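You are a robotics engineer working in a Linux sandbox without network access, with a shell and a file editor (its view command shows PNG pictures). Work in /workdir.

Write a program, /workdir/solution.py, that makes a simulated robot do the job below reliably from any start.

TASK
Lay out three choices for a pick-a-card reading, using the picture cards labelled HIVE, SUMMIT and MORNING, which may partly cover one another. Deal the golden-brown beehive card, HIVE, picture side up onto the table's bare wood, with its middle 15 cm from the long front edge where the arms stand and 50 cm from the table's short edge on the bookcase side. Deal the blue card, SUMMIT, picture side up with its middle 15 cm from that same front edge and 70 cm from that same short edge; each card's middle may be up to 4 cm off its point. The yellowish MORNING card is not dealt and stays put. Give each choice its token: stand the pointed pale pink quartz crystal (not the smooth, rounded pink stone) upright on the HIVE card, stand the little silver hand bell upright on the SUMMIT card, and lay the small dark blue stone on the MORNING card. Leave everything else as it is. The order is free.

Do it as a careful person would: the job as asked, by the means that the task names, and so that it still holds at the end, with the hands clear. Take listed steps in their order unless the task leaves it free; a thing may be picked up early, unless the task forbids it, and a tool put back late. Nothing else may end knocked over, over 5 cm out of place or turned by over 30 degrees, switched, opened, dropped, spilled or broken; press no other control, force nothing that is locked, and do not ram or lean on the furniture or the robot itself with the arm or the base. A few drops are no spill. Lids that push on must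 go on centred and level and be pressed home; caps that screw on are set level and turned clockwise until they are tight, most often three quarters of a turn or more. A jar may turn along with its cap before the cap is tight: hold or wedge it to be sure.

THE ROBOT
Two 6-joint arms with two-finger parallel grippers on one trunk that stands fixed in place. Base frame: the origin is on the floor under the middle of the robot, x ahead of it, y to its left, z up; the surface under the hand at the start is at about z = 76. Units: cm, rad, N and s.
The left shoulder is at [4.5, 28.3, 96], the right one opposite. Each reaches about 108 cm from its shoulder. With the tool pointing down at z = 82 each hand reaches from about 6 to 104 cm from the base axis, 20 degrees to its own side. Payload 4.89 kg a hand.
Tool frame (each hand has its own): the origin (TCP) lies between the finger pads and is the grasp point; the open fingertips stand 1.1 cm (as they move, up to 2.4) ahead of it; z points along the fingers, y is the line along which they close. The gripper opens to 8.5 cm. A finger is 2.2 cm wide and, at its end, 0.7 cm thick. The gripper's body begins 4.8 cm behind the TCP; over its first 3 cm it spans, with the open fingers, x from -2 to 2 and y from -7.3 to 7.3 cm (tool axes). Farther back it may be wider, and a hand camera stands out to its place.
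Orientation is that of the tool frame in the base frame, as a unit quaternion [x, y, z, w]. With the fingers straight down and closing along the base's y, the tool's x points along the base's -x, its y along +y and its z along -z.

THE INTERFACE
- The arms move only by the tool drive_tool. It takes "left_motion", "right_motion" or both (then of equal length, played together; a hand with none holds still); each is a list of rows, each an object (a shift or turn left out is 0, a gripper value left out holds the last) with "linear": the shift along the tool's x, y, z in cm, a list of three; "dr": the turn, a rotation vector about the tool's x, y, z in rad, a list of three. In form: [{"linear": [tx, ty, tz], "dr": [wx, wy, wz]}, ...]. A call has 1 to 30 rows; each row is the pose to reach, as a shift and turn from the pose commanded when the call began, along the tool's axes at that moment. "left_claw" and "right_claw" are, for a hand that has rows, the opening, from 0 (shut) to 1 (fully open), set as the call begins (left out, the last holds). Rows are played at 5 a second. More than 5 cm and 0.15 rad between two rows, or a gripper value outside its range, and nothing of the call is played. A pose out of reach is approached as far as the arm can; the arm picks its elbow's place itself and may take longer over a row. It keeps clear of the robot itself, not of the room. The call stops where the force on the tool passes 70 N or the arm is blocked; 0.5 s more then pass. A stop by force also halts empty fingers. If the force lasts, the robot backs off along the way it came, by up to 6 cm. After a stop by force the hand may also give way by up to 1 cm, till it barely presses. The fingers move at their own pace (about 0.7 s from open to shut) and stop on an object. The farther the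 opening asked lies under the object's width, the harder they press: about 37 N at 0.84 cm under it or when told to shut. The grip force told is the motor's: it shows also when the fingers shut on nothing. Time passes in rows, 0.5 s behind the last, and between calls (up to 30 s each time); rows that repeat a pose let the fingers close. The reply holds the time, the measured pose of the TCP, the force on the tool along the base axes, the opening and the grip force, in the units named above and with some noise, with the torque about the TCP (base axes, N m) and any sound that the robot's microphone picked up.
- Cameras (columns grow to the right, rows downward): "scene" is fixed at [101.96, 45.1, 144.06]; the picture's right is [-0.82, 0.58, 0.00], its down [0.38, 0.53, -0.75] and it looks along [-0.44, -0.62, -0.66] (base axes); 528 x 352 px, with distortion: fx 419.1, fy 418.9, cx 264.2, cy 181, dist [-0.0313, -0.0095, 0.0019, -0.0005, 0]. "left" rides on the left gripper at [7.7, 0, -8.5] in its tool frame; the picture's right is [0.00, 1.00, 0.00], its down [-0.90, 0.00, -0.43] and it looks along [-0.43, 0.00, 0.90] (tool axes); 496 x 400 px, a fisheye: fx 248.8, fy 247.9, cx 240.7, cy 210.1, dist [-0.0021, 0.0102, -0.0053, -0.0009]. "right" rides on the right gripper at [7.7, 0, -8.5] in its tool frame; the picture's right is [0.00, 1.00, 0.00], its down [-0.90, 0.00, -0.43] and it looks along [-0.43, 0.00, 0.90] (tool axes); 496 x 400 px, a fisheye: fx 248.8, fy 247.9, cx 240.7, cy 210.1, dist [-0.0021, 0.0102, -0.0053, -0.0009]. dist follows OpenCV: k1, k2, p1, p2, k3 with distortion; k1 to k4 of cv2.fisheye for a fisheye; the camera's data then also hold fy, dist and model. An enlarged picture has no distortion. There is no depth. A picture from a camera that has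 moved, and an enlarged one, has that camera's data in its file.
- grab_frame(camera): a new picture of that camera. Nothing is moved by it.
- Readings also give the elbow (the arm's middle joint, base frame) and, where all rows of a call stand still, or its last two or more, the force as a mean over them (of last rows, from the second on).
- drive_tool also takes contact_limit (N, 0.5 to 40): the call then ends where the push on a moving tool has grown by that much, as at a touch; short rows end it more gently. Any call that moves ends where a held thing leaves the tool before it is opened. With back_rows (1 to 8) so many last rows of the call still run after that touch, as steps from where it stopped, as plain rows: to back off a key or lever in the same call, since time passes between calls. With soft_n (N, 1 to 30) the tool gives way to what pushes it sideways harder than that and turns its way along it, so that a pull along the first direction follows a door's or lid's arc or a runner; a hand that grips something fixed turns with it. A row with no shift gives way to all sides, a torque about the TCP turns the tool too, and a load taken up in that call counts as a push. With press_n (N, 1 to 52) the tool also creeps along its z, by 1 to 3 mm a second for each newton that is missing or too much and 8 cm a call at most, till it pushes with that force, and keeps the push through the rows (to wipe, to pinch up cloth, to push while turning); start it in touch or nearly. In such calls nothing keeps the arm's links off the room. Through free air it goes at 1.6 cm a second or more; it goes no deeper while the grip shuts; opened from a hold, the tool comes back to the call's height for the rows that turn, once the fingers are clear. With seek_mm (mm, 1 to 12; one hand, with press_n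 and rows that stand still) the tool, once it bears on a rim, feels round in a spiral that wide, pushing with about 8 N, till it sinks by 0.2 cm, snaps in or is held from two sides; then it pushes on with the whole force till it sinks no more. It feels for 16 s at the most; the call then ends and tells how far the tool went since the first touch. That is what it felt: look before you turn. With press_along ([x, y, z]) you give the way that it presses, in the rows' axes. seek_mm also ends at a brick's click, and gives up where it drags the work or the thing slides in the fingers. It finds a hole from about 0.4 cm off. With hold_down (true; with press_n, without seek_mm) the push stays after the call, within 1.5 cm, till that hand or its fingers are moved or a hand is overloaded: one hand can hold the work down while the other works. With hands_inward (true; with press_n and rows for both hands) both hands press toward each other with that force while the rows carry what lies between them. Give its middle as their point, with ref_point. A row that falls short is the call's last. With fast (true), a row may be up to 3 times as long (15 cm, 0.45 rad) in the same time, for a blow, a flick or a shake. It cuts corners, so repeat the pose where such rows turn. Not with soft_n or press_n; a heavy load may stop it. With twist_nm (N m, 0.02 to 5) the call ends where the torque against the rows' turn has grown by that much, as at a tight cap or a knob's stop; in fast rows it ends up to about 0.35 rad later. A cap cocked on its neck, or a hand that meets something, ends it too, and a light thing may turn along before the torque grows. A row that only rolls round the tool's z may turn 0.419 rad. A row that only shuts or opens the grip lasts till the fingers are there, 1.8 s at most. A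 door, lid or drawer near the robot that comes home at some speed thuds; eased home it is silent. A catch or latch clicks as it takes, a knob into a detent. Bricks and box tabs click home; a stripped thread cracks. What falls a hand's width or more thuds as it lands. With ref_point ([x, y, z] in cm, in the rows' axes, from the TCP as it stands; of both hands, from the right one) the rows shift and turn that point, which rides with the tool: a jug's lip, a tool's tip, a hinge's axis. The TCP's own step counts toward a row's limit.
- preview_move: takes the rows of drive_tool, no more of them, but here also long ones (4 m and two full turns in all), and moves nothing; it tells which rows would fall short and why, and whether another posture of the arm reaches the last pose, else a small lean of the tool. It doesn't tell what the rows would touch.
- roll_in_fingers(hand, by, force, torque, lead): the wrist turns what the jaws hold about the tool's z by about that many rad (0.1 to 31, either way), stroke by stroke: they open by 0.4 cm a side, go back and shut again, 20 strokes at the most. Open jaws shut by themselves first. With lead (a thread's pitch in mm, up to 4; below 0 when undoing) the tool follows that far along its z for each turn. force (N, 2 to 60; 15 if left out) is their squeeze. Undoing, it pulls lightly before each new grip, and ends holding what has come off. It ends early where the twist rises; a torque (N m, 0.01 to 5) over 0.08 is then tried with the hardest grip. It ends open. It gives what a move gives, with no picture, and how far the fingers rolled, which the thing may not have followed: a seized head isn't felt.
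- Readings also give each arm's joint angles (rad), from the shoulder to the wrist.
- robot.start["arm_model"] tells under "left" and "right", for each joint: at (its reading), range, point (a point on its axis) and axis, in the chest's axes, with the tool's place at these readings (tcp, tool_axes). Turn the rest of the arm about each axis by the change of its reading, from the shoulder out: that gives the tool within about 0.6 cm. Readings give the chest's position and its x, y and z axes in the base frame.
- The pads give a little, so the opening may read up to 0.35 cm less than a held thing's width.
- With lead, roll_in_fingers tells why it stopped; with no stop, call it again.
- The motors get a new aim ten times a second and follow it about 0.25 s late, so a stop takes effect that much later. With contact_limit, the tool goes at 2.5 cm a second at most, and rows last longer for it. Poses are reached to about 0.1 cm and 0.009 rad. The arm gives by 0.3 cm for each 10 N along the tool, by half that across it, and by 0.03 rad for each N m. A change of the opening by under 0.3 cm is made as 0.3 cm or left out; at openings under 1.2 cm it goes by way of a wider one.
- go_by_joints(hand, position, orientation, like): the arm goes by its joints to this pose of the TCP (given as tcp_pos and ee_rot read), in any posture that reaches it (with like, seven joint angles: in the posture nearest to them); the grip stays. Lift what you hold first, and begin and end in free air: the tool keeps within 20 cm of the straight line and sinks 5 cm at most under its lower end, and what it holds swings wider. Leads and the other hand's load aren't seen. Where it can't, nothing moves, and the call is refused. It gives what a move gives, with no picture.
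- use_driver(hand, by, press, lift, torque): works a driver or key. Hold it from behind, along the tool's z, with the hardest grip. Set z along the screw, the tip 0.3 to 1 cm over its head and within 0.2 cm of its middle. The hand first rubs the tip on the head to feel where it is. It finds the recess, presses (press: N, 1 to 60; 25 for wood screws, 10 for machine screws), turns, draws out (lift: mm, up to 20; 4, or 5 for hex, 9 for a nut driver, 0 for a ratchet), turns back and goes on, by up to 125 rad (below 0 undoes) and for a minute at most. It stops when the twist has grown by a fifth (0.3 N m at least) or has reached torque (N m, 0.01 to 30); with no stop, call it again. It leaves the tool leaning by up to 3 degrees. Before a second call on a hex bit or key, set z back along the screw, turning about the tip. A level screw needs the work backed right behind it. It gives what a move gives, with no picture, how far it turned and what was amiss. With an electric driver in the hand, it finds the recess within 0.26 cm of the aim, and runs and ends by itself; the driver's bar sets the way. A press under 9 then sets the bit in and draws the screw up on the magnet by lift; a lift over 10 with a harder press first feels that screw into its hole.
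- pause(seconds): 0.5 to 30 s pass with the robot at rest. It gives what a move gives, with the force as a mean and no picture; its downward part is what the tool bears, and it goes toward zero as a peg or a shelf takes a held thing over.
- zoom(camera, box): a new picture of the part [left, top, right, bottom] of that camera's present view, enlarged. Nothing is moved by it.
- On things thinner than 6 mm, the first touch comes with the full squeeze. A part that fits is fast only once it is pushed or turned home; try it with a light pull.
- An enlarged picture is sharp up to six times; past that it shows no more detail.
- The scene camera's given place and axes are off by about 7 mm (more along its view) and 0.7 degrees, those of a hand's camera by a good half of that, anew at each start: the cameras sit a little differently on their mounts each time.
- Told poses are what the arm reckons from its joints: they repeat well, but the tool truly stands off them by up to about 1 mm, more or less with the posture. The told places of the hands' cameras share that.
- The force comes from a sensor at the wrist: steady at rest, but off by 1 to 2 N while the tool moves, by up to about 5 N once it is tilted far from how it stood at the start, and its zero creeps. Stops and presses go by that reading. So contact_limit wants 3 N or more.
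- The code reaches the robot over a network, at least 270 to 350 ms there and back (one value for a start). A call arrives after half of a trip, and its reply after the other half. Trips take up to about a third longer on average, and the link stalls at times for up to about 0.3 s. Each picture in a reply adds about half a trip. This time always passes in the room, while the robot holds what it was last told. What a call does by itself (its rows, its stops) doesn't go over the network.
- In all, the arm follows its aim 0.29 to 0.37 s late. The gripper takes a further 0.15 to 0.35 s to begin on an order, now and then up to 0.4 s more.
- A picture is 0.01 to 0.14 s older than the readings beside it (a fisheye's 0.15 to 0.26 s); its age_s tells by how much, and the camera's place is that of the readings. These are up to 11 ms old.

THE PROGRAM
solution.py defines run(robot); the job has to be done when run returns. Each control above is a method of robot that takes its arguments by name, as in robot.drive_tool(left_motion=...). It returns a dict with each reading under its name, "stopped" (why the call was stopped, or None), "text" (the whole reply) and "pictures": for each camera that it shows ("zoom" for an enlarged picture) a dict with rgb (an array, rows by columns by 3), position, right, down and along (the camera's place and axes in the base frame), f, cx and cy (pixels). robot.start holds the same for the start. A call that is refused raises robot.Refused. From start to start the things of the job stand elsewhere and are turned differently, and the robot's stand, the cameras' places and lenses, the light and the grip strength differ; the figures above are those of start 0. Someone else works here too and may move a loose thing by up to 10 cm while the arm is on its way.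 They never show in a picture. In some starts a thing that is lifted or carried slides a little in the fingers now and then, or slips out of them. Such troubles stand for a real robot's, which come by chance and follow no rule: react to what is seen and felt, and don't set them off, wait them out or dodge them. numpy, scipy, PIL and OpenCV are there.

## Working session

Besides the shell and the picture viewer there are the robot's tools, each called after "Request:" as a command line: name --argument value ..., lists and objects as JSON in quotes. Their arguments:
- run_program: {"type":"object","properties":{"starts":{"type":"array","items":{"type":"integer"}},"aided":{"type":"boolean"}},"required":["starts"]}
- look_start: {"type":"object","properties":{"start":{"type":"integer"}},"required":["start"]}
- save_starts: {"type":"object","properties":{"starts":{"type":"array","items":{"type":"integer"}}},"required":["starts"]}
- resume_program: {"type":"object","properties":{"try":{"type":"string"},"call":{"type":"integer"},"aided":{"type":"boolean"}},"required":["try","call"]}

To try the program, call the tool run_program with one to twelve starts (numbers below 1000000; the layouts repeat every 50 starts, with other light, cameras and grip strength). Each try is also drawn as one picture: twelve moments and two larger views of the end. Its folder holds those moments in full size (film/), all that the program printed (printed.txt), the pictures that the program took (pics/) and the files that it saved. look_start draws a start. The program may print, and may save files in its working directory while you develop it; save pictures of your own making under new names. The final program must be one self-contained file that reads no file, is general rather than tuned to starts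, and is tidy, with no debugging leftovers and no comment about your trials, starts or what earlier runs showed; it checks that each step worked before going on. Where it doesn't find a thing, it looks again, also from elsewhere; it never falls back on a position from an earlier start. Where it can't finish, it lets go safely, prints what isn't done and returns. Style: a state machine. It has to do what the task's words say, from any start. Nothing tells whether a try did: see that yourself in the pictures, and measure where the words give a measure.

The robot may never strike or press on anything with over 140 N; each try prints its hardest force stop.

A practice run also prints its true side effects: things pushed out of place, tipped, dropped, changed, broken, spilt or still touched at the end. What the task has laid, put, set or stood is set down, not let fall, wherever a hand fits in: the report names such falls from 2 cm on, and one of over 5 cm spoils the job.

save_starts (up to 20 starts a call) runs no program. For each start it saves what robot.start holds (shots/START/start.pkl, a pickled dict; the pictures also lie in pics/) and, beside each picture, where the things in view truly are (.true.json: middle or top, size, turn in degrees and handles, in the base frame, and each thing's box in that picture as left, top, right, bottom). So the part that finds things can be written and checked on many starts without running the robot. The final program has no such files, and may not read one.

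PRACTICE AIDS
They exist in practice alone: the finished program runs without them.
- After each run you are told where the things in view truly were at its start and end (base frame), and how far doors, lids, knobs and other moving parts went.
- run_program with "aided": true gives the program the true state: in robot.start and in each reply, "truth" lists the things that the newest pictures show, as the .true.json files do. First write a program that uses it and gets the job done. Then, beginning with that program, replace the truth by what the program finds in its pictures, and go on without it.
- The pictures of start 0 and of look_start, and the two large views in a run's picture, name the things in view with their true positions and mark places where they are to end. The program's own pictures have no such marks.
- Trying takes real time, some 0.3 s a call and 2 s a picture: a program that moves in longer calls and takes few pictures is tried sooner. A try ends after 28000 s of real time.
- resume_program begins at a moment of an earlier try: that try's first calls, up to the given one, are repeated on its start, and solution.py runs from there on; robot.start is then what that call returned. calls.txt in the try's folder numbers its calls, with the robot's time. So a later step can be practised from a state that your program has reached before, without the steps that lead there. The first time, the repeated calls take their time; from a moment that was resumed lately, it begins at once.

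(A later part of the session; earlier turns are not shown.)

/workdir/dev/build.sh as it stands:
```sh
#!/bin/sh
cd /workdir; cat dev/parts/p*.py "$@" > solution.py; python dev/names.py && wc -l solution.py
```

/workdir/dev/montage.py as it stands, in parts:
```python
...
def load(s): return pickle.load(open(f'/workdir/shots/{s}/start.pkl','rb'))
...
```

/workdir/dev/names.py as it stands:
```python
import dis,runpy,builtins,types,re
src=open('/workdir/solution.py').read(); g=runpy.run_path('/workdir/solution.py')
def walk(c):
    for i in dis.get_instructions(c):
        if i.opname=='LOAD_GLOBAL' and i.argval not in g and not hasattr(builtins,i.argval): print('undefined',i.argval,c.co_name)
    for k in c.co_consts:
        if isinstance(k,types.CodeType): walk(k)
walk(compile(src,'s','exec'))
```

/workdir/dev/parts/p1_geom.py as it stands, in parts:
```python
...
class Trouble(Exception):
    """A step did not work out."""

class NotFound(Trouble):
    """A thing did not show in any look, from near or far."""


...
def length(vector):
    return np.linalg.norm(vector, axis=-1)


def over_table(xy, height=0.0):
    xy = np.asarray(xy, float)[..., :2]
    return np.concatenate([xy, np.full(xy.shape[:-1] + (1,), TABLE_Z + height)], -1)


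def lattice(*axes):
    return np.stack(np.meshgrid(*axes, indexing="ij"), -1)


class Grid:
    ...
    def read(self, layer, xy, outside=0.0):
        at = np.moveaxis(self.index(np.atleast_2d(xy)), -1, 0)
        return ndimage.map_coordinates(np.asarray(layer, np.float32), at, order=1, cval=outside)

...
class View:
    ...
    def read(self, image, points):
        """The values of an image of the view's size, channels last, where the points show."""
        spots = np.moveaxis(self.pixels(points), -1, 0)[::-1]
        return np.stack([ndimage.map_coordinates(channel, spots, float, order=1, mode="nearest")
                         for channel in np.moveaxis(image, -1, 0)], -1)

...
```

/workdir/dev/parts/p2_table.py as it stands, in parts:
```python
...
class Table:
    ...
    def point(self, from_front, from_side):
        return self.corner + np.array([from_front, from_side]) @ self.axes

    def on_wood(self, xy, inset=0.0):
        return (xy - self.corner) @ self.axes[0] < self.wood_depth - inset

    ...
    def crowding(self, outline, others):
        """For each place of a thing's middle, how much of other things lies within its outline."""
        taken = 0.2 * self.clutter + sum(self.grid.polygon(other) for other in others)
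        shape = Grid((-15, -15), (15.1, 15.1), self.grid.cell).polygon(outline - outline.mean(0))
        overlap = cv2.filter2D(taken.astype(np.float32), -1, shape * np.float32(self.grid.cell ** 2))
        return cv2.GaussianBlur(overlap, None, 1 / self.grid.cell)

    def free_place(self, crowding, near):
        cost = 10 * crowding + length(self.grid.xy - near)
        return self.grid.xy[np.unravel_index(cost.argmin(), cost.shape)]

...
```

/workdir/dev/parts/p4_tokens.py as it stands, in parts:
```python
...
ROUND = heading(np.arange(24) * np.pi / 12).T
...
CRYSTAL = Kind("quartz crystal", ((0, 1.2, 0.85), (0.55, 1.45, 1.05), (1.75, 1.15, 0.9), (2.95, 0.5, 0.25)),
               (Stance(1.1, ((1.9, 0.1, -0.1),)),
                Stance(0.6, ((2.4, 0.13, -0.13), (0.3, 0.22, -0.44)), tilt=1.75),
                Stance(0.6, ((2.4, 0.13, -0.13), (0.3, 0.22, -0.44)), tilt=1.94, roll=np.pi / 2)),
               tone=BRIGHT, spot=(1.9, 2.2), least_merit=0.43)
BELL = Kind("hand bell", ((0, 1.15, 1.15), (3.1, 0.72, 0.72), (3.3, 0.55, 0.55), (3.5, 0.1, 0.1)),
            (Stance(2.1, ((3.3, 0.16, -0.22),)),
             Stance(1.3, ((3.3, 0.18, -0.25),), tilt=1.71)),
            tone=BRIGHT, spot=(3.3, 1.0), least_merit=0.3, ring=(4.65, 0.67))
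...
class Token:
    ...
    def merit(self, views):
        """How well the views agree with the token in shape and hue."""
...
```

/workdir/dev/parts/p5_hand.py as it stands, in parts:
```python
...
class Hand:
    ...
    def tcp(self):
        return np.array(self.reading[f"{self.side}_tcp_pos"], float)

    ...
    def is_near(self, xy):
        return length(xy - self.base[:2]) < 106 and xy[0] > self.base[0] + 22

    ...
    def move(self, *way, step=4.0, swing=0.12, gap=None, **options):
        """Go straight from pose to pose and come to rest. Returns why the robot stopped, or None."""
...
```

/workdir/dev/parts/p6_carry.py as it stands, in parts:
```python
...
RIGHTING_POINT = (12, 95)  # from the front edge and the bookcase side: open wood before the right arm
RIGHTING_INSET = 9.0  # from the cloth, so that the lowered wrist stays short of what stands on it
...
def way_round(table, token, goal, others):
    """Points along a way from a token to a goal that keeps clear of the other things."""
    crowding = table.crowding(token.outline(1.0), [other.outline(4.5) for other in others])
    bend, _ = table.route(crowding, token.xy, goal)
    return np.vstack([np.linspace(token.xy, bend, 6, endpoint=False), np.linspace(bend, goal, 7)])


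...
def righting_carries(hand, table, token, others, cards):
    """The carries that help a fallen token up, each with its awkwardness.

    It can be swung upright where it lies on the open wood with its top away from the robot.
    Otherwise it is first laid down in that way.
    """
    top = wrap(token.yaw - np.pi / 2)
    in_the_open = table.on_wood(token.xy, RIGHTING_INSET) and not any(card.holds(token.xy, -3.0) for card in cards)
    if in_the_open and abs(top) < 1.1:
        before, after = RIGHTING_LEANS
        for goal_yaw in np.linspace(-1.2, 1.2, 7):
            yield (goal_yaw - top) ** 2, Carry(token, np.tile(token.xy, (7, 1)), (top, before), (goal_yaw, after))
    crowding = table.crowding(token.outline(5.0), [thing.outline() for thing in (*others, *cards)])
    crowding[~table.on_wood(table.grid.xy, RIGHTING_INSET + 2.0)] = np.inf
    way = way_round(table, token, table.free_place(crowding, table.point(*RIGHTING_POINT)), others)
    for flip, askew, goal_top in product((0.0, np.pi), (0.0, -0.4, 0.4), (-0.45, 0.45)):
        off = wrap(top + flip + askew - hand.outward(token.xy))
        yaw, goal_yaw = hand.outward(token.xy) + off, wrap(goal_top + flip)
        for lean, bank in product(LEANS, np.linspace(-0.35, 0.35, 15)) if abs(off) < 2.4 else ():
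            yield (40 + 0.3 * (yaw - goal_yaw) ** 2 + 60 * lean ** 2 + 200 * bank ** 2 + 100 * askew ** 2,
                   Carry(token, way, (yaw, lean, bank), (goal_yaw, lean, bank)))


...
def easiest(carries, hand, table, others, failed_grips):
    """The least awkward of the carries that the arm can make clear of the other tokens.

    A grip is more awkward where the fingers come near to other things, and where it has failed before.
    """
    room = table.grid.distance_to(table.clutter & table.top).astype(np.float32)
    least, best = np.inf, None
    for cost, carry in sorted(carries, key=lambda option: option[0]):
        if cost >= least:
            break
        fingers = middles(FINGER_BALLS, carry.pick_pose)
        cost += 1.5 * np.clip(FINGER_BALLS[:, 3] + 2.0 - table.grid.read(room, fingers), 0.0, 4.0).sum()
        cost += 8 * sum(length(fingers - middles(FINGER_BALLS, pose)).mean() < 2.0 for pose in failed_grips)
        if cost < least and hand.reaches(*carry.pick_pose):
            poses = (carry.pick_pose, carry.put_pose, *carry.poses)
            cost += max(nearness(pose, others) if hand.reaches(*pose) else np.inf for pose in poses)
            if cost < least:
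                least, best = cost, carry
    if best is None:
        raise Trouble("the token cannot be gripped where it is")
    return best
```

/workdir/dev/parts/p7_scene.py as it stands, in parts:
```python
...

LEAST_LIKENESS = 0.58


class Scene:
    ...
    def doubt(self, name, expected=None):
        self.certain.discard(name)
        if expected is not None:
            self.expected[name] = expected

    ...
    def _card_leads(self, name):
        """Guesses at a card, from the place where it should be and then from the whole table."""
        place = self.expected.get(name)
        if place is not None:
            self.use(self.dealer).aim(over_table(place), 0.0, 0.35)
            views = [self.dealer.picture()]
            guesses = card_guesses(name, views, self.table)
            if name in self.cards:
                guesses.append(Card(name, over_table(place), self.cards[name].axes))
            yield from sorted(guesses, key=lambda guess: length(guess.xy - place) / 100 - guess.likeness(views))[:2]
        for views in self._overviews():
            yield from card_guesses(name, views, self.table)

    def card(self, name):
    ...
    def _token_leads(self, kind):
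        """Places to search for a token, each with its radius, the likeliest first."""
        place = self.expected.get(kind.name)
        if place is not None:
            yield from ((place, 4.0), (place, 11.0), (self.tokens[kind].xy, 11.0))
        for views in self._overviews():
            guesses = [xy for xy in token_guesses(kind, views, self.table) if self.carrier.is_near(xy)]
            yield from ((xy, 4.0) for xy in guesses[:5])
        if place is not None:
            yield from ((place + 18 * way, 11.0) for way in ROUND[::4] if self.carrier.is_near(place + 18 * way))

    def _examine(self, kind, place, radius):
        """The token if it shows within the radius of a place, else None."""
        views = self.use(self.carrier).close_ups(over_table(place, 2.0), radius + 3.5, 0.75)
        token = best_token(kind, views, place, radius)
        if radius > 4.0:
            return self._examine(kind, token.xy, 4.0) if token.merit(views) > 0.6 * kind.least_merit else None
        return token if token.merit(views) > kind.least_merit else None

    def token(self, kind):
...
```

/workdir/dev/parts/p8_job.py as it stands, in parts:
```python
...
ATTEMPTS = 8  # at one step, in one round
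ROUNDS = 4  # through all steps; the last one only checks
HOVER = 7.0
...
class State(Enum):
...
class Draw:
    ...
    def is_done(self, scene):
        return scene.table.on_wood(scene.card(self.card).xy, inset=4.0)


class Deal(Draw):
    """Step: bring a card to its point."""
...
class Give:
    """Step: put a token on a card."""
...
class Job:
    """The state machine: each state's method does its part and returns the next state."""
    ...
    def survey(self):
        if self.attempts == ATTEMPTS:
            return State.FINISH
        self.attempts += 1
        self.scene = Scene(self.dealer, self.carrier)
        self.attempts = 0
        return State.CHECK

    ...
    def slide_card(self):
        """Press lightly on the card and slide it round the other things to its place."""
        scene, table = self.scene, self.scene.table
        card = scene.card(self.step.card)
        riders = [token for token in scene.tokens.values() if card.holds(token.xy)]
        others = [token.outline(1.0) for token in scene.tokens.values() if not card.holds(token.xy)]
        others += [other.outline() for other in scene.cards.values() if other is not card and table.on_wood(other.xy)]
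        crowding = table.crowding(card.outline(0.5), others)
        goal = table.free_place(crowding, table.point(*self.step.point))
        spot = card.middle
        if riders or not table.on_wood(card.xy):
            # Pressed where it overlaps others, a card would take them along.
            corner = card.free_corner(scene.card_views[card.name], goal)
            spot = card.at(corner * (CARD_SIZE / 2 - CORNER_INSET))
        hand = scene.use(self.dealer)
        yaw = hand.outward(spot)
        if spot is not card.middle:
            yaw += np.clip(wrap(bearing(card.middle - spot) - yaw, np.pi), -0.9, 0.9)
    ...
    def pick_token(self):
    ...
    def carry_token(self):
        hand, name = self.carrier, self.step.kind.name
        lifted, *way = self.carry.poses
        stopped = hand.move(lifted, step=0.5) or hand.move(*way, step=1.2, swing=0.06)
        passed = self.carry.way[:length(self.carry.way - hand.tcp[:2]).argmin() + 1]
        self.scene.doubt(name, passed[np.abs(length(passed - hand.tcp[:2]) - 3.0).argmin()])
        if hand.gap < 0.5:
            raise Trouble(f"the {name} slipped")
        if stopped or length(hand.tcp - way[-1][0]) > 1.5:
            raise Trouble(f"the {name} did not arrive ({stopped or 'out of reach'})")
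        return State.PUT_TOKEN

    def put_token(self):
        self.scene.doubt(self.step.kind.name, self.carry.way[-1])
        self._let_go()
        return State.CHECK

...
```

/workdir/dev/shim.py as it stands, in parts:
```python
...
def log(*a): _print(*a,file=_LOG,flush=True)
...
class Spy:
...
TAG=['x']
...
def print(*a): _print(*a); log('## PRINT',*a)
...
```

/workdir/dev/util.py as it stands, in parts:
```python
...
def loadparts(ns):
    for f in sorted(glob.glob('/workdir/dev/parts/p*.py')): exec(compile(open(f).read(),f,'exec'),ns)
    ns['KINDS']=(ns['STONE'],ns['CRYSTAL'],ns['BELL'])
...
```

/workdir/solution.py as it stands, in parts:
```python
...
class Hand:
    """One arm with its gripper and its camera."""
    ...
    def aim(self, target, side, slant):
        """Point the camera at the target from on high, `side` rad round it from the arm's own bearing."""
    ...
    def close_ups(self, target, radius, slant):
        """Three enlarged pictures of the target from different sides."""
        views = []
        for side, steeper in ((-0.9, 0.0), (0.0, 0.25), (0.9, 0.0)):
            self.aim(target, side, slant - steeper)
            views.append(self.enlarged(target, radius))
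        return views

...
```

View /workdir/runs/020_start16/film.png

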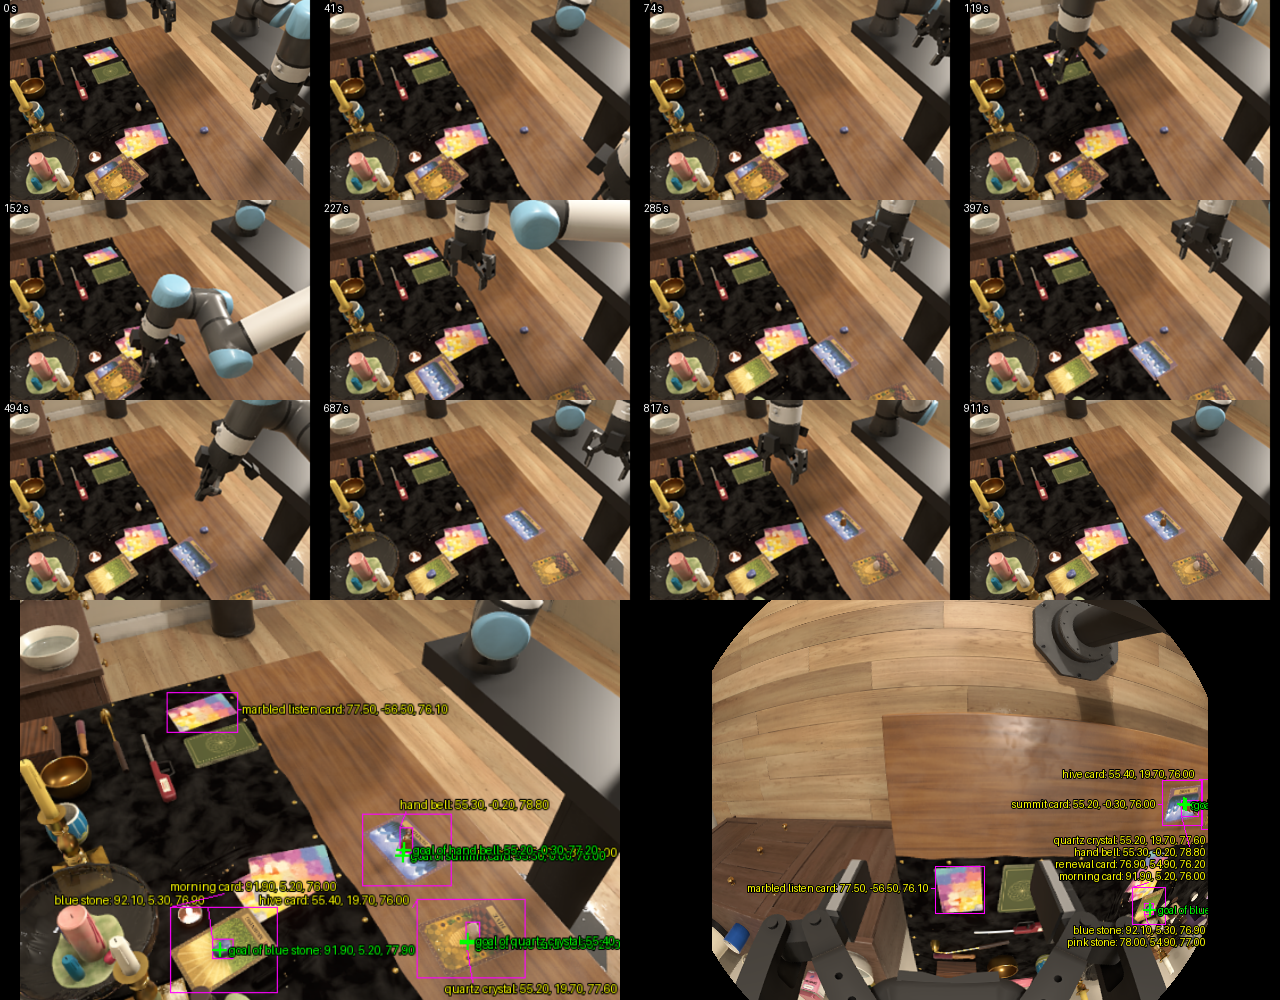

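```bash
cd /workdir && cp -r dev/parts dev/parts_v2 && cat dev/ed.py && python - <<'EOF'
import re
def sub(f,a,b,n=1):
    p='/workdir/dev/parts/'+f; s=open(p).read(); assert s.count(a)==n,(f,a,s.count(a)); open(p,'w').write(s.replace(a,b))
sub('p1_geom.py','''class NotFound(Trouble):
    """A thing did not show in any look, from near or far."""''','''class Impasse(Trouble):
    """A step cannot be done as things stand, so that it has to wait for the next round."""''')
sub('p7_scene.py','NotFound','Impasse',2)
sub('p8_job.py','NotFound','Impasse')
sub('p2_table.py','''    def free_place(self, crowding, near):
        cost = 10 * crowding + length(self.grid.xy - near)
''','''    def free_place(self, crowding, near, inset):
        """The free place on the wood, at least `inset` from the cloth, that is nearest to a point."""
        cost = np.where(self.on_wood(self.grid.xy, inset), 10 * crowding + length(self.grid.xy - near), np.inf)
''')
sub('p6_carry.py','''    crowding[~table.on_wood(table.grid.xy, RIGHTING_INSET + 2.0)] = np.inf
    way = way_round(table, token, table.free_place(crowding, table.point(*RIGHTING_POINT)), others)
''','''    goal = table.free_place(crowding, table.point(*RIGHTING_POINT), RIGHTING_INSET + 2.0)
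    way = way_round(table, token, goal, others)
''')
sub('p6_carry.py','raise Trouble("the token cannot be gripped where it is")','raise Impasse("the token cannot be gripped where it is")')
sub('p8_job.py','return scene.table.on_wood(scene.card(self.card).xy, inset=4.0)','return scene.table.on_wood(scene.card(self.card).xy)')
sub('p8_job.py','''        goal = table.free_place(crowding, table.point(*self.step.point))
''','''        goal = table.free_place(crowding, table.point(*self.step.point), inset=2.0)
        if length(goal - card.xy) < 1.0:
            raise Impasse(f"the place for the {card.name} card is taken")
''')
sub('p8_job.py','''        hand, name = self.carrier, self.step.kind.name
        lifted, *way = self.carry.poses
        stopped = hand.move(lifted, step=0.5) or hand.move(*way, step=1.2, swing=0.06)
        passed = self.carry.way[:length(self.carry.way - hand.tcp[:2]).argmin() + 1]
        self.scene.doubt(name, passed[np.abs(length(passed - hand.tcp[:2]) - 3.0).argmin()])
        if hand.gap < 0.5:
            raise Trouble(f"the {name} slipped")
        if stopped or length(hand.tcp - way[-1][0]) > 1.5:
            raise Trouble(f"the {name} did not arrive ({stopped or 'out of reach'})")
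        return State.PUT_TOKEN
''','''        """Lift the token and carry it low over the table, feeling after each leg whether it is still held well."""
        hand, name, poses = self.carrier, self.step.kind.name, self.carry.poses
        gripped = hand.gap
        for leg, step in ((poses[:1], 0.5), (poses[1:-3], 1.2), (poses[-3:], 1.2)):
            stopped = hand.move(*leg, step=step, swing=0.06)
            passed = self.carry.way[:length(self.carry.way - hand.tcp[:2]).argmin() + 1]
            self.scene.doubt(name, passed[np.abs(length(passed - hand.tcp[:2]) - 3.0).argmin()])
            if hand.gap < 0.78 * gripped:
                raise Trouble(f"the {name} slipped")
            if stopped or length(hand.tcp - leg[-1][0]) > 1.5:
                raise Trouble(f"the {name} did not arrive ({stopped or 'out of reach'})")
        return State.PUT_TOKEN
''')
EOF
dev/build.sh dev/shim.py
# how did the gap behave between grip and touch-down in all logged carries so far?
python - <<'EOF'
import glob,re
out=[]
for d in sorted(glob.glob('/workdir/runs/01[5-9]_*/log.txt')+glob.glob('/workdir/runs/02*/log.txt')):
    g=None;c=None;left=False
    for l in open(d):
        if l.startswith('## carry'): c=l[9:40].strip()
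        if l.startswith('## grip'): g=float(l.split()[2]); left=False
        if 'left the tool' in l: left=True
        if l.startswith('## touch') and g:
            e=float(l.split()[-1]); out.append((round(e/g,2),g,e,left,d.split('/')[3],c)); g=None
out.sort(); print(len(out)); [print(o) for o in out[:22]]; print(out[-3:])
EOF
```

```text
def sub(p,*pairs):
    s=open(p).read()
    for a,b in zip(pairs[::2],pairs[1::2]):
        assert a in s,(p,a); s=s.replace(a,b)
    open(p,'w').write(s)
def cut(p,a,b,new=''):
    s=open(p).read(); i=s.index(a); j=s.index(b,i); open(p,'w').write(s[:i]+new+s[j:]); return s[i:j]
1345 solution.py
158
(0.17, 1.83, 0.31, True, '020_start21', '[0.22, 0.3] [0.76, 0.3] [0.0, 0')
(0.17, 1.89, 0.32, True, '015_start10', '[0.47, 0.3] [0.87, 0.3] [0.0, 0')
(0.17, 1.89, 0.32, True, '015_start10', '[0.83, -0.95] [0.87, 0.6] [-0.4')
(0.18, 1.85, 0.33, True, '018_start13', '[0.06, 0.3] [0.71, 0.3] [0.0, 0')
(0.18, 1.85, 0.33, True, '019_start8', '[0.4, 0.3] [0.76, 0.3] [0.0, 0.')
(0.18, 1.87, 0.33, True, '018_start13', '[0.32, 0.3] [0.71, 0.3] [0.0, 0')
(0.19, 1.8, 0.35, True, '018_start13', '[0.27, 0.3] [0.71, 0.3] [0.0, 0')
(0.46, 1.92, 0.88, True, '020_start10', '[0.97, 0.3] [1.04, 0.3] [0.2, 0')
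(0.65, 1.96, 1.28, False, '018_start13', '[1.33, 0.3] [0.9, 0.3] [0.2, 0.')
(0.72, 1.84, 1.33, False, '020_start10', '[0.6, 0.15] [0.87, 0.15] [0.0,')
(0.94, 1.87, 1.76, False, '020_start16', '[0.18, 0.3] [0.7, 0.3] [0.0, 0.')
(0.95, 2.53, 2.4, False, '018_start13', '[1.19, 0.45] [0.5, 0.45] [0.4,')
(0.95, 2.64, 2.51, False, '020_start21', '[1.02, 0.3] [0.53, 0.3] [0.4, 0')
(0.96, 1.87, 1.8, False, '018_start13', '[0.08, 0.45] [0.71, 0.45] [0.0,')
(0.97, 1.85, 1.8, False, '016_start7', '[0.4, 0.3] [0.76, 0.3] [0.0, 0.')
(0.97, 2.51, 2.43, False, '019_start11', '[0.84, 0.3] [0.57, 0.3] [0.4, 0')
(0.97, 2.59, 2.52, False, '019_start4', '[0.49, 0.3] [0.6, 0.3] [0.4, 0.')
(0.98, 1.92, 1.89, False, '015_start10', '[2.6, 0.6] [2.47, -0.95] [0.4,')
(0.98, 1.92, 1.89, False, '015_start10', '[2.64, 0.6] [2.47, -0.95] [0.4,')
(0.98, 2.04, 1.99, False, '020_start7', '[0.66, 0.3] [0.95, 0.3] [0.2, 0')
(0.98, 2.04, 2.0, False, '018_start52', '[0.9, 0.45] [0.9, 0.45] [0.4, 0')
(0.98, 2.05, 2.0, False, '019_start8', '[0.99, 0.3] [0.95, 0.3] [0.2, 0')
[(1.0, 2.76, 2.76, False, '016_start2', '[1.22, 0.0] [0.45, 0.0] [0.0, 0'), (1.0, 2.76, 2.76, False, '016_start7', '[-1.73, 0.0] [-0.45, 0.0] [0.0,'), (1.0, 2.89, 2.89, False, '020_start14', '[1.06, 0.45] [0.55, 0.45] [0.4,')]
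```

```bash
cd /workdir && sed -i 's/hand.gap < 0.78 \* gripped/hand.gap < 0.8 * gripped/; s/^ROUNDS = 4 /ROUNDS = 5 /' dev/parts/p8_job.py && cat > dev/e9.py <<'EOF'

# test: bell stands on the point that SUMMIT has to go to; HIVE has to move with its crystal
def run(robot):
    global STEPS
    STEPS=tuple(Deal("SUMMIT",(15,79)) if s==Deal("SUMMIT",(15,70)) else Deal("HIVE",(12,43)) if s==Deal("HIVE",(15,50)) else s for s in STEPS)
    job=Job(Spy(robot)); job.survey(); sc=job.scene
    card=sc.card("SUMMIT"); sc.token(CRYSTAL)
    card.middle=over_table(sc.table.point(15,79))
    job.agenda=[Give(BELL,"SUMMIT")]
    job.pick_token(); job.carry_token(); job.put_token()
    log('## SETUP DONE')
    job.acted=True; job.survey=lambda: State.CHECK
    job.run()
EOF
dev/build.sh dev/shim.py dev/e9.py
```

```text
1358 solution.py
```

Request:
resume_program --try "020_start10" --call 284

```text
start 10: the program crashed; ended at 821 s after 0 calls; force stops 0; side effects: none; picture: runs/021_start10/film.png
truly, at the start (base frame, cm): hive card middle [79.6, 13.1, 76.8], its own corners [[71.4, 15.7, 77.1], [74.2, 6.5, 76.3], [87.8, 10.5, 76.4], [85.0, 19.8, 77.1]], 100% lying open; bare table edge top [43.5, 5.0, 76.0], turned -90.0 degrees; summit card middle [80.9, 12.3, 76.6], its own corners [[74.9, 18.5, 77.2], [77.3, 4.5, 76.1], [86.9, 6.2, 76.1], [84.4, 20.1, 77.1]], 100% lying open; quartz crystal middle [73.2, -11.5, 77.5], turned 38.0 degrees; hand bell middle [83.8, -17.7, 78.8], turned -175.0 degrees; blue stone middle [38.4, 2.7, 76.8], turned -79.0 degrees; morning card middle [82.0, 10.1, 76.1], its own corners [[74.1, 13.6, 76.0], [75.9, 4.0, 76.1], [89.8, 6.6, 76.0], [88.1, 16.1, 76.0]], 100% lying open; purple stone middle [67.5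, 46.0, 77.0], turned 145.0 degrees; shelter card middle [66.4, 46.1, 76.2], its own corners [[59.0, 50.5, 76.1], [59.6, 40.8, 76.1], [73.8, 41.7, 76.1], [73.2, 51.4, 76.1]], 100% lying open; rain card middle [66.5, 45.9, 76.1], its own corners [[59.1, 50.3, 76.1], [59.7, 40.6, 76.1], [73.9, 41.6, 76.1], [73.2, 51.3, 76.1]], 100% lying open; marbled begin card middle [66.4, 0.9, 76.1], its own corners [[60.5, 7.1, 76.0], [58.4, -2.4, 76.0], [72.3, -5.4, 76.0], [74.3, 4.1, 76.1]], 100% lying open; marbled breathe card middle [69.4, 2.3, 76.0], its own corners [[61.7, 6.1, 76.0], [63.1, -3.5, 76.0], [77.1, -1.5, 76.0], [75.7, 8.1, 76.0]], 100% lying open; bottle cap middle [85.1, 26.4, 83.5], turned -70.0 degrees; trust card middle [67.0, -37.6, 76.9], its own corners [[59.8, -32.9, 76.8], [60.0, -42.6, 76.8], [74.2, -42.3, 76.9], [74.0, -32.6, 76.9]], 100% lying open; moss card middle [67.0, -37.5, 76.8], its own corners [[59.8, -32.8, 76.8], [60.0, -42.5, 76.8], [74.2, -42.2, 76.8], [74.0, -32.5, 76.8]], 100% lying open; breeze card middle [67.0, -37.5, 76.8], its own corners [[59.7, -32.9, 76.7], [60.0, -42.6, 76.7], [74.2, -42.2, 76.7], [73.9, -32.5, 76.7]], 100% lying open
truly, at the end (base frame, cm): hive card middle [45.1, 24.7, 76.0], its own corners [[36.9, 27.4, 76.0], [39.6, 18.1, 76.0], [53.3, 22.1, 76.0], [50.6, 31.4, 76.0]], 100% lying open; bare table edge top [43.5, 5.0, 76.0], turned -90.0 degrees; summit card middle [43.8, 6.8, 76.0], its own corners [[36.5, 11.3, 76.0], [42.3, -1.7, 76.0], [51.2, 2.3, 76.0], [45.3, 15.3, 76.0]], 100% lying open; quartz crystal middle [45.2, 24.6, 77.6], turned 61.0 degrees; hand bell middle [46.4, 3.9, 78.8], turned -161.0 degrees; blue stone middle [82.0, 9.8, 76.9], turned -136.0 degrees; morning card middle [82.0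, 10.1, 76.0], its own corners [[74.1, 13.6, 76.0], [75.9, 4.0, 76.1], [89.8, 6.6, 76.0], [88.1, 16.1, 76.0]], 100% lying open; pink stone middle [68.0, 59.9, 77.0], turned -74.0 degrees; renewal card middle [66.9, 59.9, 76.2], its own corners [[60.2, 65.3, 76.1], [59.5, 55.6, 76.1], [73.6, 54.5, 76.1], [74.4, 64.2, 76.1]], 100% lying open; marbled listen card middle [67.5, -51.5, 76.1], its own corners [[59.9, -47.4, 76.0], [60.9, -57.1, 76.0], [75.1, -55.6, 76.0], [74.0, -45.9, 76.0]], 100% lying open; purple stone middle [67.5, 46.0, 77.0], turned 145.0 degrees; shelter card middle [66.4, 46.1, 76.2], its own corners [[59.0, 50.5, 76.1], [59.6, 40.8, 76.1], [73.8, 41.7, 76.1], [73.2, 51.4, 76.1]], 100% lying open; rain card middle [66.5, 45.9, 76.1], its own corners [[59.1, 50.3, 76.1], [59.7, 40.6, 76.1], [73.9, 41.6, 76.1], [73.2, 51.3, 76.1]], 100% lying open; trust card middle [67.0, -37.6, 76.9], its own corners [[59.8, -32.9, 76.8], [60.0, -42.6, 76.8], [74.2, -42.3, 76.9], [74.0, -32.6, 76.9]], 100% lying open; moss card middle [67.0, -37.5, 76.8], its own corners [[59.8, -32.8, 76.8], [60.0, -42.5, 76.8], [74.2, -42.2, 76.8], [74.0, -32.5, 76.8]], 100% lying open; breeze card middle [67.0, -37.5, 76.8], its own corners [[59.7, -32.9, 76.7], [60.0, -42.6, 76.7], [74.2, -42.2, 76.7], [73.9, -32.5, 76.7]], 100% lying open
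truly, parts that move: lighter trigger slides from 0 (shut) to 9 (open) mm: -0 at the start, -0 to -0 on the way, -0 at the end
Traceback (most recent call last):
  File "solution.py", line 1351, in run
    job=Job(Spy(robot)); job.survey(); sc=job.scene
  File "solution.py", line 1100, in __init__
    self.dealer, self.carrier = Hand(robot, "left"), Hand(robot, "right")
                                ~~~~^^^^^^^^^^^^^^^
  File "solution.py", line 626, in __init__
    self.lens = View(robot.start["pictures"][side], self.tcp, self.axes)
                     ~~~~~~~~~~~~~~~~~~~~~~~^^^^^^
KeyError: 'left'
```

```bash
cd /workdir && python - <<'EOF'
s=open('dev/e9.py').read()
s=s.replace("    job=Job(Spy","    for c in ('left','right'): robot.start['pictures'][c]=robot.grab_frame(camera=c)['pictures'][c]\n    job=Job(Spy")
open('dev/e9.py','w').write(s)
EOF
dev/build.sh dev/shim.py dev/e9.py
```

```text
1359 solution.py
```

Request:
resume_program --try "020_start10" --call 284

```text
start 10: the program crashed; ended at 1105 s after 120 calls; force stops 0; side effects: none; picture: runs/022_start10/film.png
truly, at the start (base frame, cm): hive card middle [79.6, 13.1, 76.8], its own corners [[71.4, 15.7, 77.1], [74.2, 6.5, 76.3], [87.8, 10.5, 76.4], [85.0, 19.8, 77.1]], 100% lying open; bare table edge top [43.5, 5.0, 76.0], turned -90.0 degrees; summit card middle [80.9, 12.3, 76.6], its own corners [[74.9, 18.5, 77.2], [77.3, 4.5, 76.1], [86.9, 6.2, 76.1], [84.4, 20.1, 77.1]], 100% lying open; quartz crystal middle [73.2, -11.5, 77.5], turned 38.0 degrees; hand bell middle [83.8, -17.7, 78.8], turned -175.0 degrees; blue stone middle [38.4, 2.7, 76.8], turned -79.0 degrees; morning card middle [82.0, 10.1, 76.1], its own corners [[74.1, 13.6, 76.0], [75.9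, 4.0, 76.1], [89.8, 6.6, 76.0], [88.1, 16.1, 76.0]], 100% lying open; purple stone middle [67.5, 46.0, 77.0], turned 145.0 degrees; shelter card middle [66.4, 46.1, 76.2], its own corners [[59.0, 50.5, 76.1], [59.6, 40.8, 76.1], [73.8, 41.7, 76.1], [73.2, 51.4, 76.1]], 100% lying open; rain card middle [66.5, 45.9, 76.1], its own corners [[59.1, 50.3, 76.1], [59.7, 40.6, 76.1], [73.9, 41.6, 76.1], [73.2, 51.3, 76.1]], 100% lying open; marbled begin card middle [66.4, 0.9, 76.1], its own corners [[60.5, 7.1, 76.0], [58.4, -2.4, 76.0], [72.3, -5.4, 76.0], [74.3, 4.1, 76.1]], 100% lying open; marbled breathe card middle [69.4, 2.3, 76.0], its own corners [[61.7, 6.1, 76.0], [63.1, -3.5, 76.0], [77.1, -1.5, 76.0], [75.7, 8.1, 76.0]], 100% lying open; bottle cap middle [85.1, 26.4, 83.5], turned -70.0 degrees; trust card middle [67.0, -37.6, 76.9], its own corners [[59.8, -32.9, 76.8], [60.0, -42.6, 76.8], [74.2, -42.3, 76.9], [74.0, -32.6, 76.9]], 100% lying open; moss card middle [67.0, -37.5, 76.8], its own corners [[59.8, -32.8, 76.8], [60.0, -42.5, 76.8], [74.2, -42.2, 76.8], [74.0, -32.5, 76.8]], 100% lying open; breeze card middle [67.0, -37.5, 76.8], its own corners [[59.7, -32.9, 76.7], [60.0, -42.6, 76.7], [74.2, -42.2, 76.7], [73.9, -32.5, 76.7]], 100% lying open
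truly, at the end (base frame, cm): hive card middle [45.1, 24.7, 76.0], its own corners [[36.9, 27.4, 76.0], [39.6, 18.1, 76.0], [53.3, 22.1, 76.0], [50.6, 31.4, 76.0]], 100% lying open; bare table edge top [43.5, 5.0, 76.0], turned -90.0 degrees; summit card middle [43.8, 6.8, 76.0], its own corners [[36.5, 11.3, 76.0], [42.3, -1.7, 76.0], [51.2, 2.3, 76.0], [45.3, 15.3, 76.0]], 100% lying open; quartz crystal middle [45.2, 24.6, 77.6], turned 61.0 degrees; hand bell middle [46.4, 3.9, 78.8], turned -161.0 degrees; blue stone middle [82.0, 9.8, 76.9], turned -136.0 degrees; morning card middle [82.0, 10.1, 76.0], its own corners [[74.1, 13.6, 76.0], [75.9, 4.0, 76.1], [89.8, 6.6, 76.0], [88.1, 16.1, 76.0]], 100% lying open; water bowl middle [96.5, -83.8, 83.0], turned -90.0 degrees; marbled listen card middle [67.5, -51.5, 76.1], its own corners [[59.9, -47.4, 76.0], [60.9, -57.1, 76.0], [75.1, -55.6, 76.0], [74.0, -45.9, 76.0]], 100% lying open; pink stone middle [68.0, 59.9, 77.0], turned -74.0 degrees; renewal card middle [66.9, 59.9, 76.2], its own corners [[60.2, 65.3, 76.1], [59.5, 55.6, 76.1], [73.6, 54.5, 76.1], [74.4, 64.2, 76.1]], 100% lying open; purple stone middle [67.5, 46.0, 77.0], turned 145.0 degrees; shelter card middle [66.4, 46.1, 76.2], its own corners [[59.0, 50.5, 76.1], [59.6, 40.8, 76.1], [73.8, 41.7, 76.1], [73.2, 51.4, 76.1]], 100% lying open; rain card middle [66.5, 45.9, 76.1], its own corners [[59.1, 50.3, 76.1], [59.7, 40.6, 76.1], [73.9, 41.6, 76.1], [73.2, 51.3, 76.1]], 100% lying open; candle snuffer middle [88.2, -48.4, 77.9], turned -88.0 degrees; wooden mallet middle [94.7, -52.7, 76.9], turned -93.0 degrees
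truly, parts that move: lighter trigger slides from 0 (shut) to 9 (open) mm: -0 at the start, -0 to -0 on the way, -0 at the end; card box lid turns from 0 (shut) to 105 (open) degrees: -0 at the start, -0 to -0 on the way, -0 at the end
Traceback (most recent call last):
  File "solution.py", line 1353, in run
    card=sc.card("SUMMIT"); sc.token(CRYSTAL)
                            ~~~~~~~~^^^^^^^^^
  File "solution.py", line 1326, in f
    def f(s,x): TAG[0]=t(x); r=fn(s,x); TAG[0]='hover'; return r
                               ~~^^^^^
  File "solution.py", line 1012, in token
    raise Impasse(f"the {kind.name} was not found")
<run_path>.Impasse: the quartz crystal was not found
```

```bash
cd /workdir && grep '## tok' runs/022_start10/log.txt; python - <<'EOF'
import sys; sys.path.insert(0,'dev')
from ed import sub
sub('dev/parts/p7_scene.py','''        if place is not None:
            yield from ((place + 18 * way, 11.0) for way in ROUND[::4] if self.carrier.is_near(place + 18 * way))
''','''        middle = self.table.point(self.table.wood_depth, self.table.width / 2) if place is None else place
        tiles = middle + sorted(lattice(*[np.arange(-45, 46, 15)] * 2).reshape(-1, 2), key=length)
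        on_table = self.table.grid.read(self.table.top, tiles) > 0
        yield from ((xy, WIDE_SEARCH) for xy in tiles[on_table] if self.carrier.is_near(xy))
''',
'LEAST_LIKENESS = 0.58\n','LEAST_LIKENESS = 0.58\nCLOSE_SEARCH, WIDE_SEARCH = 4.0, 11.0  # radii\n',
'((place, 4.0), (place, 11.0), (self.tokens[kind].xy, 11.0))','((place, CLOSE_SEARCH), (place, WIDE_SEARCH), (self.tokens[kind].xy, WIDE_SEARCH))',
'((xy, 4.0) for xy in guesses[:5])','((xy, CLOSE_SEARCH) for xy in guesses[:5])',
'''        if radius > 4.0:
            return self._examine(kind, token.xy, 4.0) if token.merit(views) > 0.6 * kind.least_merit else None
        return token if token.merit(views) > kind.least_merit else None
''','''        belief = token.merit(views) / kind.least_merit
        if radius > CLOSE_SEARCH:
            return self._examine(kind, token.xy, CLOSE_SEARCH) if belief > 0.6 else None
        return token if belief > 1.0 else None
''',
'"""Places to search for a token, each with its radius, the likeliest first."""','"""Places to search, each with its radius: where the token should be, where it seems to be, and all around."""')
EOF
cat dev/mock.py | head -60
```

```text
## tok crystal [82.6, 19.1] yaw 3.81 LYING r 4.0 s 0.71 m 0.24
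## tok crystal [92.8, -49.4] yaw 1.5 up r 4.0 s 0.32 m 0.22
## tok crystal [81.4, -26.0] yaw 0.09 up r 4.0 s 0.35 m -0.28
## tok crystal [97.0, -56.3] yaw 1.38 up r 4.0 s 0.31 m 0.27
## tok crystal [88.2, -57.9] yaw 0.92 up r 4.0 s 0.58 m 0.03
## tok crystal [82.6, 19.1] yaw 3.79 LYING r 4.0 s 0.72 m 0.25
## tok crystal [92.8, -49.4] yaw 1.0 up r 4.0 s 0.32 m 0.20
## tok crystal [81.4, -26.0] yaw 3.06 up r 4.0 s 0.36 m -0.26
## tok crystal [97.0, -56.3] yaw 1.35 up r 4.0 s 0.32 m 0.27
## tok crystal [87.8, -58.1] yaw 2.38 LYINGN r 4.0 s 0.37 m 0.11
# offline smoke test: kinematic mock, stored pictures
import os,sys; from util import *
os.makedirs('/tmp/mock',exist_ok=True); os.chdir('/tmp/mock'); exec(compile(open('/workdir/solution.py').read(),'/workdir/solution.py','exec'))
D='/workdir/runs/009_start4'; st=pickle.load(open('/workdir/shots/4/start.pkl','rb'))
class Mock:
    class Refused(Exception): pass
    start=st
    def __init__(s): s.r={k:v for k,v in st.items() if k!='pictures'}
    def drive_tool(s,**k):
        h='left' if 'left_motion' in k else 'right'; r=s.r=dict(s.r); R=Rotation.from_quat(r[h+'_ee_rot']); rows=k[h+'_motion']; import json; json.dumps(k)
        assert len(rows)<=30 and length(np.diff([[0,0,0]]+[q['linear'] for q in rows],axis=0)).max()<5
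        p=r[h+'_tcp_pos']+R.apply(rows[-1]['linear']); r['stopped']=None
        if 'contact_limit' in k and p[2]<78.5: p[2]=78.5; r['stopped']='as much as'
        r[h+'_tcp_pos']=p.round(2).tolist(); r[h+'_ee_rot']=(R*Rotation.from_rotvec(rows[-1]['dr'])).as_quat()
        if h+'_claw' in k: r[h+'_finger_gap']=max(2,8.5*k[h+'_claw'])
        return r
F=lambda p:[lv(View,f) for f in sorted(glob.glob(D+'/v*'+p+'.pkl'))]
N={}
def cu(s,*a):
    U=F('e_'+TAG[0]); N[TAG[0]]=N.get(TAG[0],0)+1; return U[:3] if N[TAG[0]]==1 else U[-3:]
Hand.close_ups=cu; Hand.overview=lambda s:[v.correct(np.zeros(6)) for v in F(s.side[0]+'p_over')]
Hand.picture=lambda s:F('lp_wide')[{'hive':0,'summit':1+('summit' in N)}.get(TAG[0],2)]; Hand.enlarged=lambda s,*a:F('e_stone')[0]
ATTEMPTS=2; ROUNDS=2
run(Mock())
```

```bash
cd /workdir && dev/build.sh && cat > dev/t19.py <<'EOF'
import pickle
exec(open('/workdir/solution.py').read())
st=pickle.load(open('/workdir/shots/4/start.pkl','rb'))
class R: start=st
for side,sl in (('right',0.75),('left',0.6)):
    h=Hand(R,side); h.travel=lambda *a:None; bad=[]; n=0
    for xy in lattice(np.arange(20,115,2.5),np.arange(-80,80,4)).reshape(-1,2):
        if h.is_near(xy):
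            n+=1
            try:
                for s,d in ((-.9,0),(0,.25),(.9,0)): h.aim(over_table(xy,2),s,sl-d)
            except Trouble: bad.append(xy.tolist())
    print(side,h.base,n,bad)
EOF
python dev/t19.py
cat >> dev/e9.py <<'EOF'
    log('## SWEEP')
    middle=sc.table.point(sc.table.wood_depth,sc.table.width/2)
    tiles=middle+lattice(np.arange(0,46,15),np.arange(-60,61,15)).reshape(-1,2)
    TAG[0]='sweep'
    for xy in tiles:
        if sc.carrier.is_near(xy): sc.carrier.close_ups(over_table(xy,2.0),14.5,0.75)
    TAG[0]='lure'
    for xy in ((68,59.9),(67.5,46),(82.7,19.6)):
        try: sc.carrier.close_ups(over_table(xy,2.0),7.5,0.75)
        except Trouble as t: log('##',t)
EOF
dev/build.sh dev/shim.py dev/e9.py
```

```text
1291 solution.py
right [  6. -42.  96.] 963 []
left [ 6. 42. 96.] 933 []
1373 solution.py
```

Request:
resume_program --try "020_start10" --call 284

```text
start 10: the program crashed; ended at 1596 s after 296 calls; force stops 0; side effects: bell is still touched; picture: runs/023_start10/film.png
truly, at the start (base frame, cm): hive card middle [79.6, 13.1, 76.8], its own corners [[71.4, 15.7, 77.1], [74.2, 6.5, 76.3], [87.8, 10.5, 76.4], [85.0, 19.8, 77.1]], 100% lying open; bare table edge top [43.5, 5.0, 76.0], turned -90.0 degrees; summit card middle [80.9, 12.3, 76.6], its own corners [[74.9, 18.5, 77.2], [77.3, 4.5, 76.1], [86.9, 6.2, 76.1], [84.4, 20.1, 77.1]], 100% lying open; quartz crystal middle [73.2, -11.5, 77.5], turned 38.0 degrees; hand bell middle [83.8, -17.7, 78.8], turned -175.0 degrees; blue stone middle [38.4, 2.7, 76.8], turned -79.0 degrees; morning card middle [82.0, 10.1, 76.1], its own corners [[74.1, 13.6, 76.0], [75.9, 4.0, 76.1], [89.8, 6.6, 76.0], [88.1, 16.1, 76.0]], 100% lying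 open; purple stone middle [67.5, 46.0, 77.0], turned 145.0 degrees; shelter card middle [66.4, 46.1, 76.2], its own corners [[59.0, 50.5, 76.1], [59.6, 40.8, 76.1], [73.8, 41.7, 76.1], [73.2, 51.4, 76.1]], 100% lying open; rain card middle [66.5, 45.9, 76.1], its own corners [[59.1, 50.3, 76.1], [59.7, 40.6, 76.1], [73.9, 41.6, 76.1], [73.2, 51.3, 76.1]], 100% lying open; marbled begin card middle [66.4, 0.9, 76.1], its own corners [[60.5, 7.1, 76.0], [58.4, -2.4, 76.0], [72.3, -5.4, 76.0], [74.3, 4.1, 76.1]], 100% lying open; marbled breathe card middle [69.4, 2.3, 76.0], its own corners [[61.7, 6.1, 76.0], [63.1, -3.5, 76.0], [77.1, -1.5, 76.0], [75.7, 8.1, 76.0]], 100% lying open; bottle cap middle [85.1, 26.4, 83.5], turned -70.0 degrees; trust card middle [67.0, -37.6, 76.9], its own corners [[59.8, -32.9, 76.8], [60.0, -42.6, 76.8], [74.2, -42.3, 76.9], [74.0, -32.6, 76.9]], 100% lying open; moss card middle [67.0, -37.5, 76.8], its own corners [[59.8, -32.8, 76.8], [60.0, -42.5, 76.8], [74.2, -42.2, 76.8], [74.0, -32.5, 76.8]], 100% lying open; breeze card middle [67.0, -37.5, 76.8], its own corners [[59.7, -32.9, 76.7], [60.0, -42.6, 76.7], [74.2, -42.2, 76.7], [73.9, -32.5, 76.7]], 100% lying open
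truly, at the end (base frame, cm): hive card middle [45.1, 24.7, 76.0], its own corners [[36.9, 27.4, 76.0], [39.6, 18.1, 76.0], [53.3, 22.1, 76.0], [50.6, 31.4, 76.0]], 100% lying open; bare table edge top [43.5, 5.0, 76.0], turned -90.0 degrees; summit card middle [43.9, 6.8, 76.0], its own corners [[36.5, 11.2, 76.0], [42.4, -1.7, 76.0], [51.2, 2.3, 76.0], [45.4, 15.2, 76.0]], 100% lying open; quartz crystal middle [45.2, 24.6, 77.6], turned 61.0 degrees; hand bell middle [46.4, 1.1, 78.9], turned -96.0 degrees; blue stone middle [82.0, 9.8, 76.9], turned -136.0 degrees; morning card middle [82.0, 10.1, 76.0], its own corners [[74.1, 13.6, 76.0], [75.9, 4.0, 76.1], [89.8, 6.6, 76.0], [88.1, 16.1, 76.0]], 100% lying open; marbled begin card middle [66.4, 0.9, 76.1], its own corners [[60.5, 7.1, 76.0], [58.4, -2.4, 76.0], [72.3, -5.4, 76.0], [74.3, 4.1, 76.1]], 100% lying open; marbled breathe card middle [69.4, 2.3, 76.0], its own corners [[61.7, 6.1, 76.0], [63.1, -3.5, 76.0], [77.1, -1.5, 76.0], [75.7, 8.1, 76.0]], 100% lying open; pink stone middle [68.0, 59.9, 77.0], turned -74.0 degrees; renewal card middle [66.9, 59.9, 76.2], its own corners [[60.2, 65.3, 76.1], [59.5, 55.6, 76.1], [73.6, 54.5, 76.1], [74.4, 64.2, 76.1]], 100% lying open; purple stone middle [67.5, 46.0, 77.0], turned 145.0 degrees; shelter card middle [66.4, 46.1, 76.2], its own corners [[59.0, 50.5, 76.1], [59.6, 40.8, 76.1], [73.8, 41.7, 76.1], [73.2, 51.4, 76.1]], 100% lying open; rain card middle [66.5, 45.9, 76.1], its own corners [[59.1, 50.3, 76.1], [59.7, 40.6, 76.1], [73.9, 41.6, 76.1], [73.2, 51.3, 76.1]], 100% lying open; orange tealight middle [85.0, 2.1, 76.6], turned -90.0 degrees; green stone middle [82.7, 19.6, 76.4], turned -52.0 degrees
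truly, parts that move: lighter trigger slides from 0 (shut) to 9 (open) mm: -0 at the start, -0 to -0 on the way, -0 at the end; card box lid turns from 0 (shut) to 105 (open) degrees: -0 at the start, -0 to -0 on the way, -0 at the end
Traceback (most recent call last):
  File "solution.py", line 1360, in run
    job.pick_token(); job.carry_token(); job.put_token()
                      ~~~~~~~~~~~~~~~^^
  File "solution.py", line 1247, in carry_token
    raise Trouble(f"the {name} slipped")
<run_path>.Trouble: the hand bell slipped
```

```bash
cd /workdir; grep '##' runs/023_start10/log.txt | cut -c4-110 | sed 's/tok //; s/yaw [-0-9.]* //' | tr '\n' '|'; echo; tail -6 runs/023_start10/log.txt | cut -c1-200
```

```text
table [30.25, 74.75] [1.0, 0.0] 27.5 139.75|card SUMMIT [43.9, 6.8, 76.1] -66 0.91|crystal [82.6, 19.1] LYING r 4.0 s 0.72 m 0.24|crystal [92.8, -49.5] up r 4.0 s 0.32 m 0.20|crystal [81.3, -30.1] LYINGN r 4.0 s 0.29 m -0.25|crystal [88.1, -57.6] LYING r 4.0 s 0.33 m 0.03|crystal [97.0, -56.3] up r 4.0 s 0.31 m 0.28|crystal [82.6, 19.1] LYING r 4.0 s 0.71 m 0.24|crystal [92.8, -49.4] up r 4.0 s 0.31 m 0.20|crystal [81.4, -26.0] up r 4.0 s 0.35 m -0.27|crystal [97.0, -56.3] up r 4.0 s 0.32 m 0.29|crystal [88.1, -57.6] LYING r 4.0 s 0.35 m 0.06|crystal [59.4, -1.3] up r 11.0 s 0.36 m 0.02|crystal [46.0, 3.8] LYING r 11.0 s 0.47 m 0.24|crystal [59.1, -1.5] up r 11.0 s 0.34 m 0.00|crystal [59.3, 25.4] up r 11.0 s 0.30 m 0.27|crystal [59.3, 25.4] up r 4.0 s 0.29 m 0.26|crystal [81.9, 9.6] up r 11.0 s 0.63 m 0.28|crystal [81.9, 9.6] up r 4.0 s 0.69 m 0.34|crystal [42.5, -0.3] up r 11.0 s 0.26 m 0.12|crystal [45.2, 24.7] up r 11.0 s 0.78 m 0.74|crystal [45.2, 24.7] up r 4.0 s 0.80 m 0.77|bell [88.0, -55.6] up r 4.0 s 0.18 m 0.14|bell [88.9, -55.6] LYING r 4.0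 s 0.15 m 0.11|bell [90.6, 19.6] LYING r 4.0 s 0.18 m 0.15|bell [100.8, -38.1] LYING r 4.0 s 0.13 m -0.30|bell [82.0, -27.8] LYING r 4.0 s 0.37 m 0.14|bell [88.7, -53.1] LYING r 4.0 s 0.21 m 0.09|bell [89.0, -55.6] LYING r 4.0 s 0.15 m 0.10|bell [90.6, 19.6] LYING r 4.0 s 0.19 m 0.17|bell [104.9, -39.5] LYING r 4.0 s 0.15 m 0.01|bell [100.5, -11.0] up r 4.0 s 0.16 m 0.03|bell [56.6, 2.4] LYING r 11.0 s 0.24 m 0.18|bell [56.3, 2.8] LYING r 4.0 s 0.23 m 0.12|bell [46.4, 3.9] up r 11.0 s 0.78 m 0.77|bell [46.4, 3.9] up r 4.0 s 0.81 m 0.79|route [46.4, 3.9] [45.8, -0.2] [45.2, -4.2]|carry [0.85, 0.3] [0.77, 0.3] [0.0, 0.0, 1.8] near 0.0|hoverbell d 0.06 m 0.79|grip 1.84 3.91|
## hovertok bell d 0.06 m 0.79
  291 r 1588.9 [46.1, 3.51, 79.91] F [-0.3, 0.0, 1.2] gap 4.73 0.1 
  292 r 1591.7 [46.11, 3.51, 79.91] F [-0.1, -0.1, 1.0] gap 1.84 21.0 
## grip 1.84 3.91
  293 r 1594.4 [46.06, 3.51, 82.81] F [-1.0, 0.3, 0.5] gap 1.84 20.5 
  294 r 1596.2 [45.54, 0.28, 82.78] F [-0.1, 0.2, 1.0] gap 0.32 16.8 stopped in row 5 (right hand): the held thing left the tool; the commanded pose is now the measured one
```

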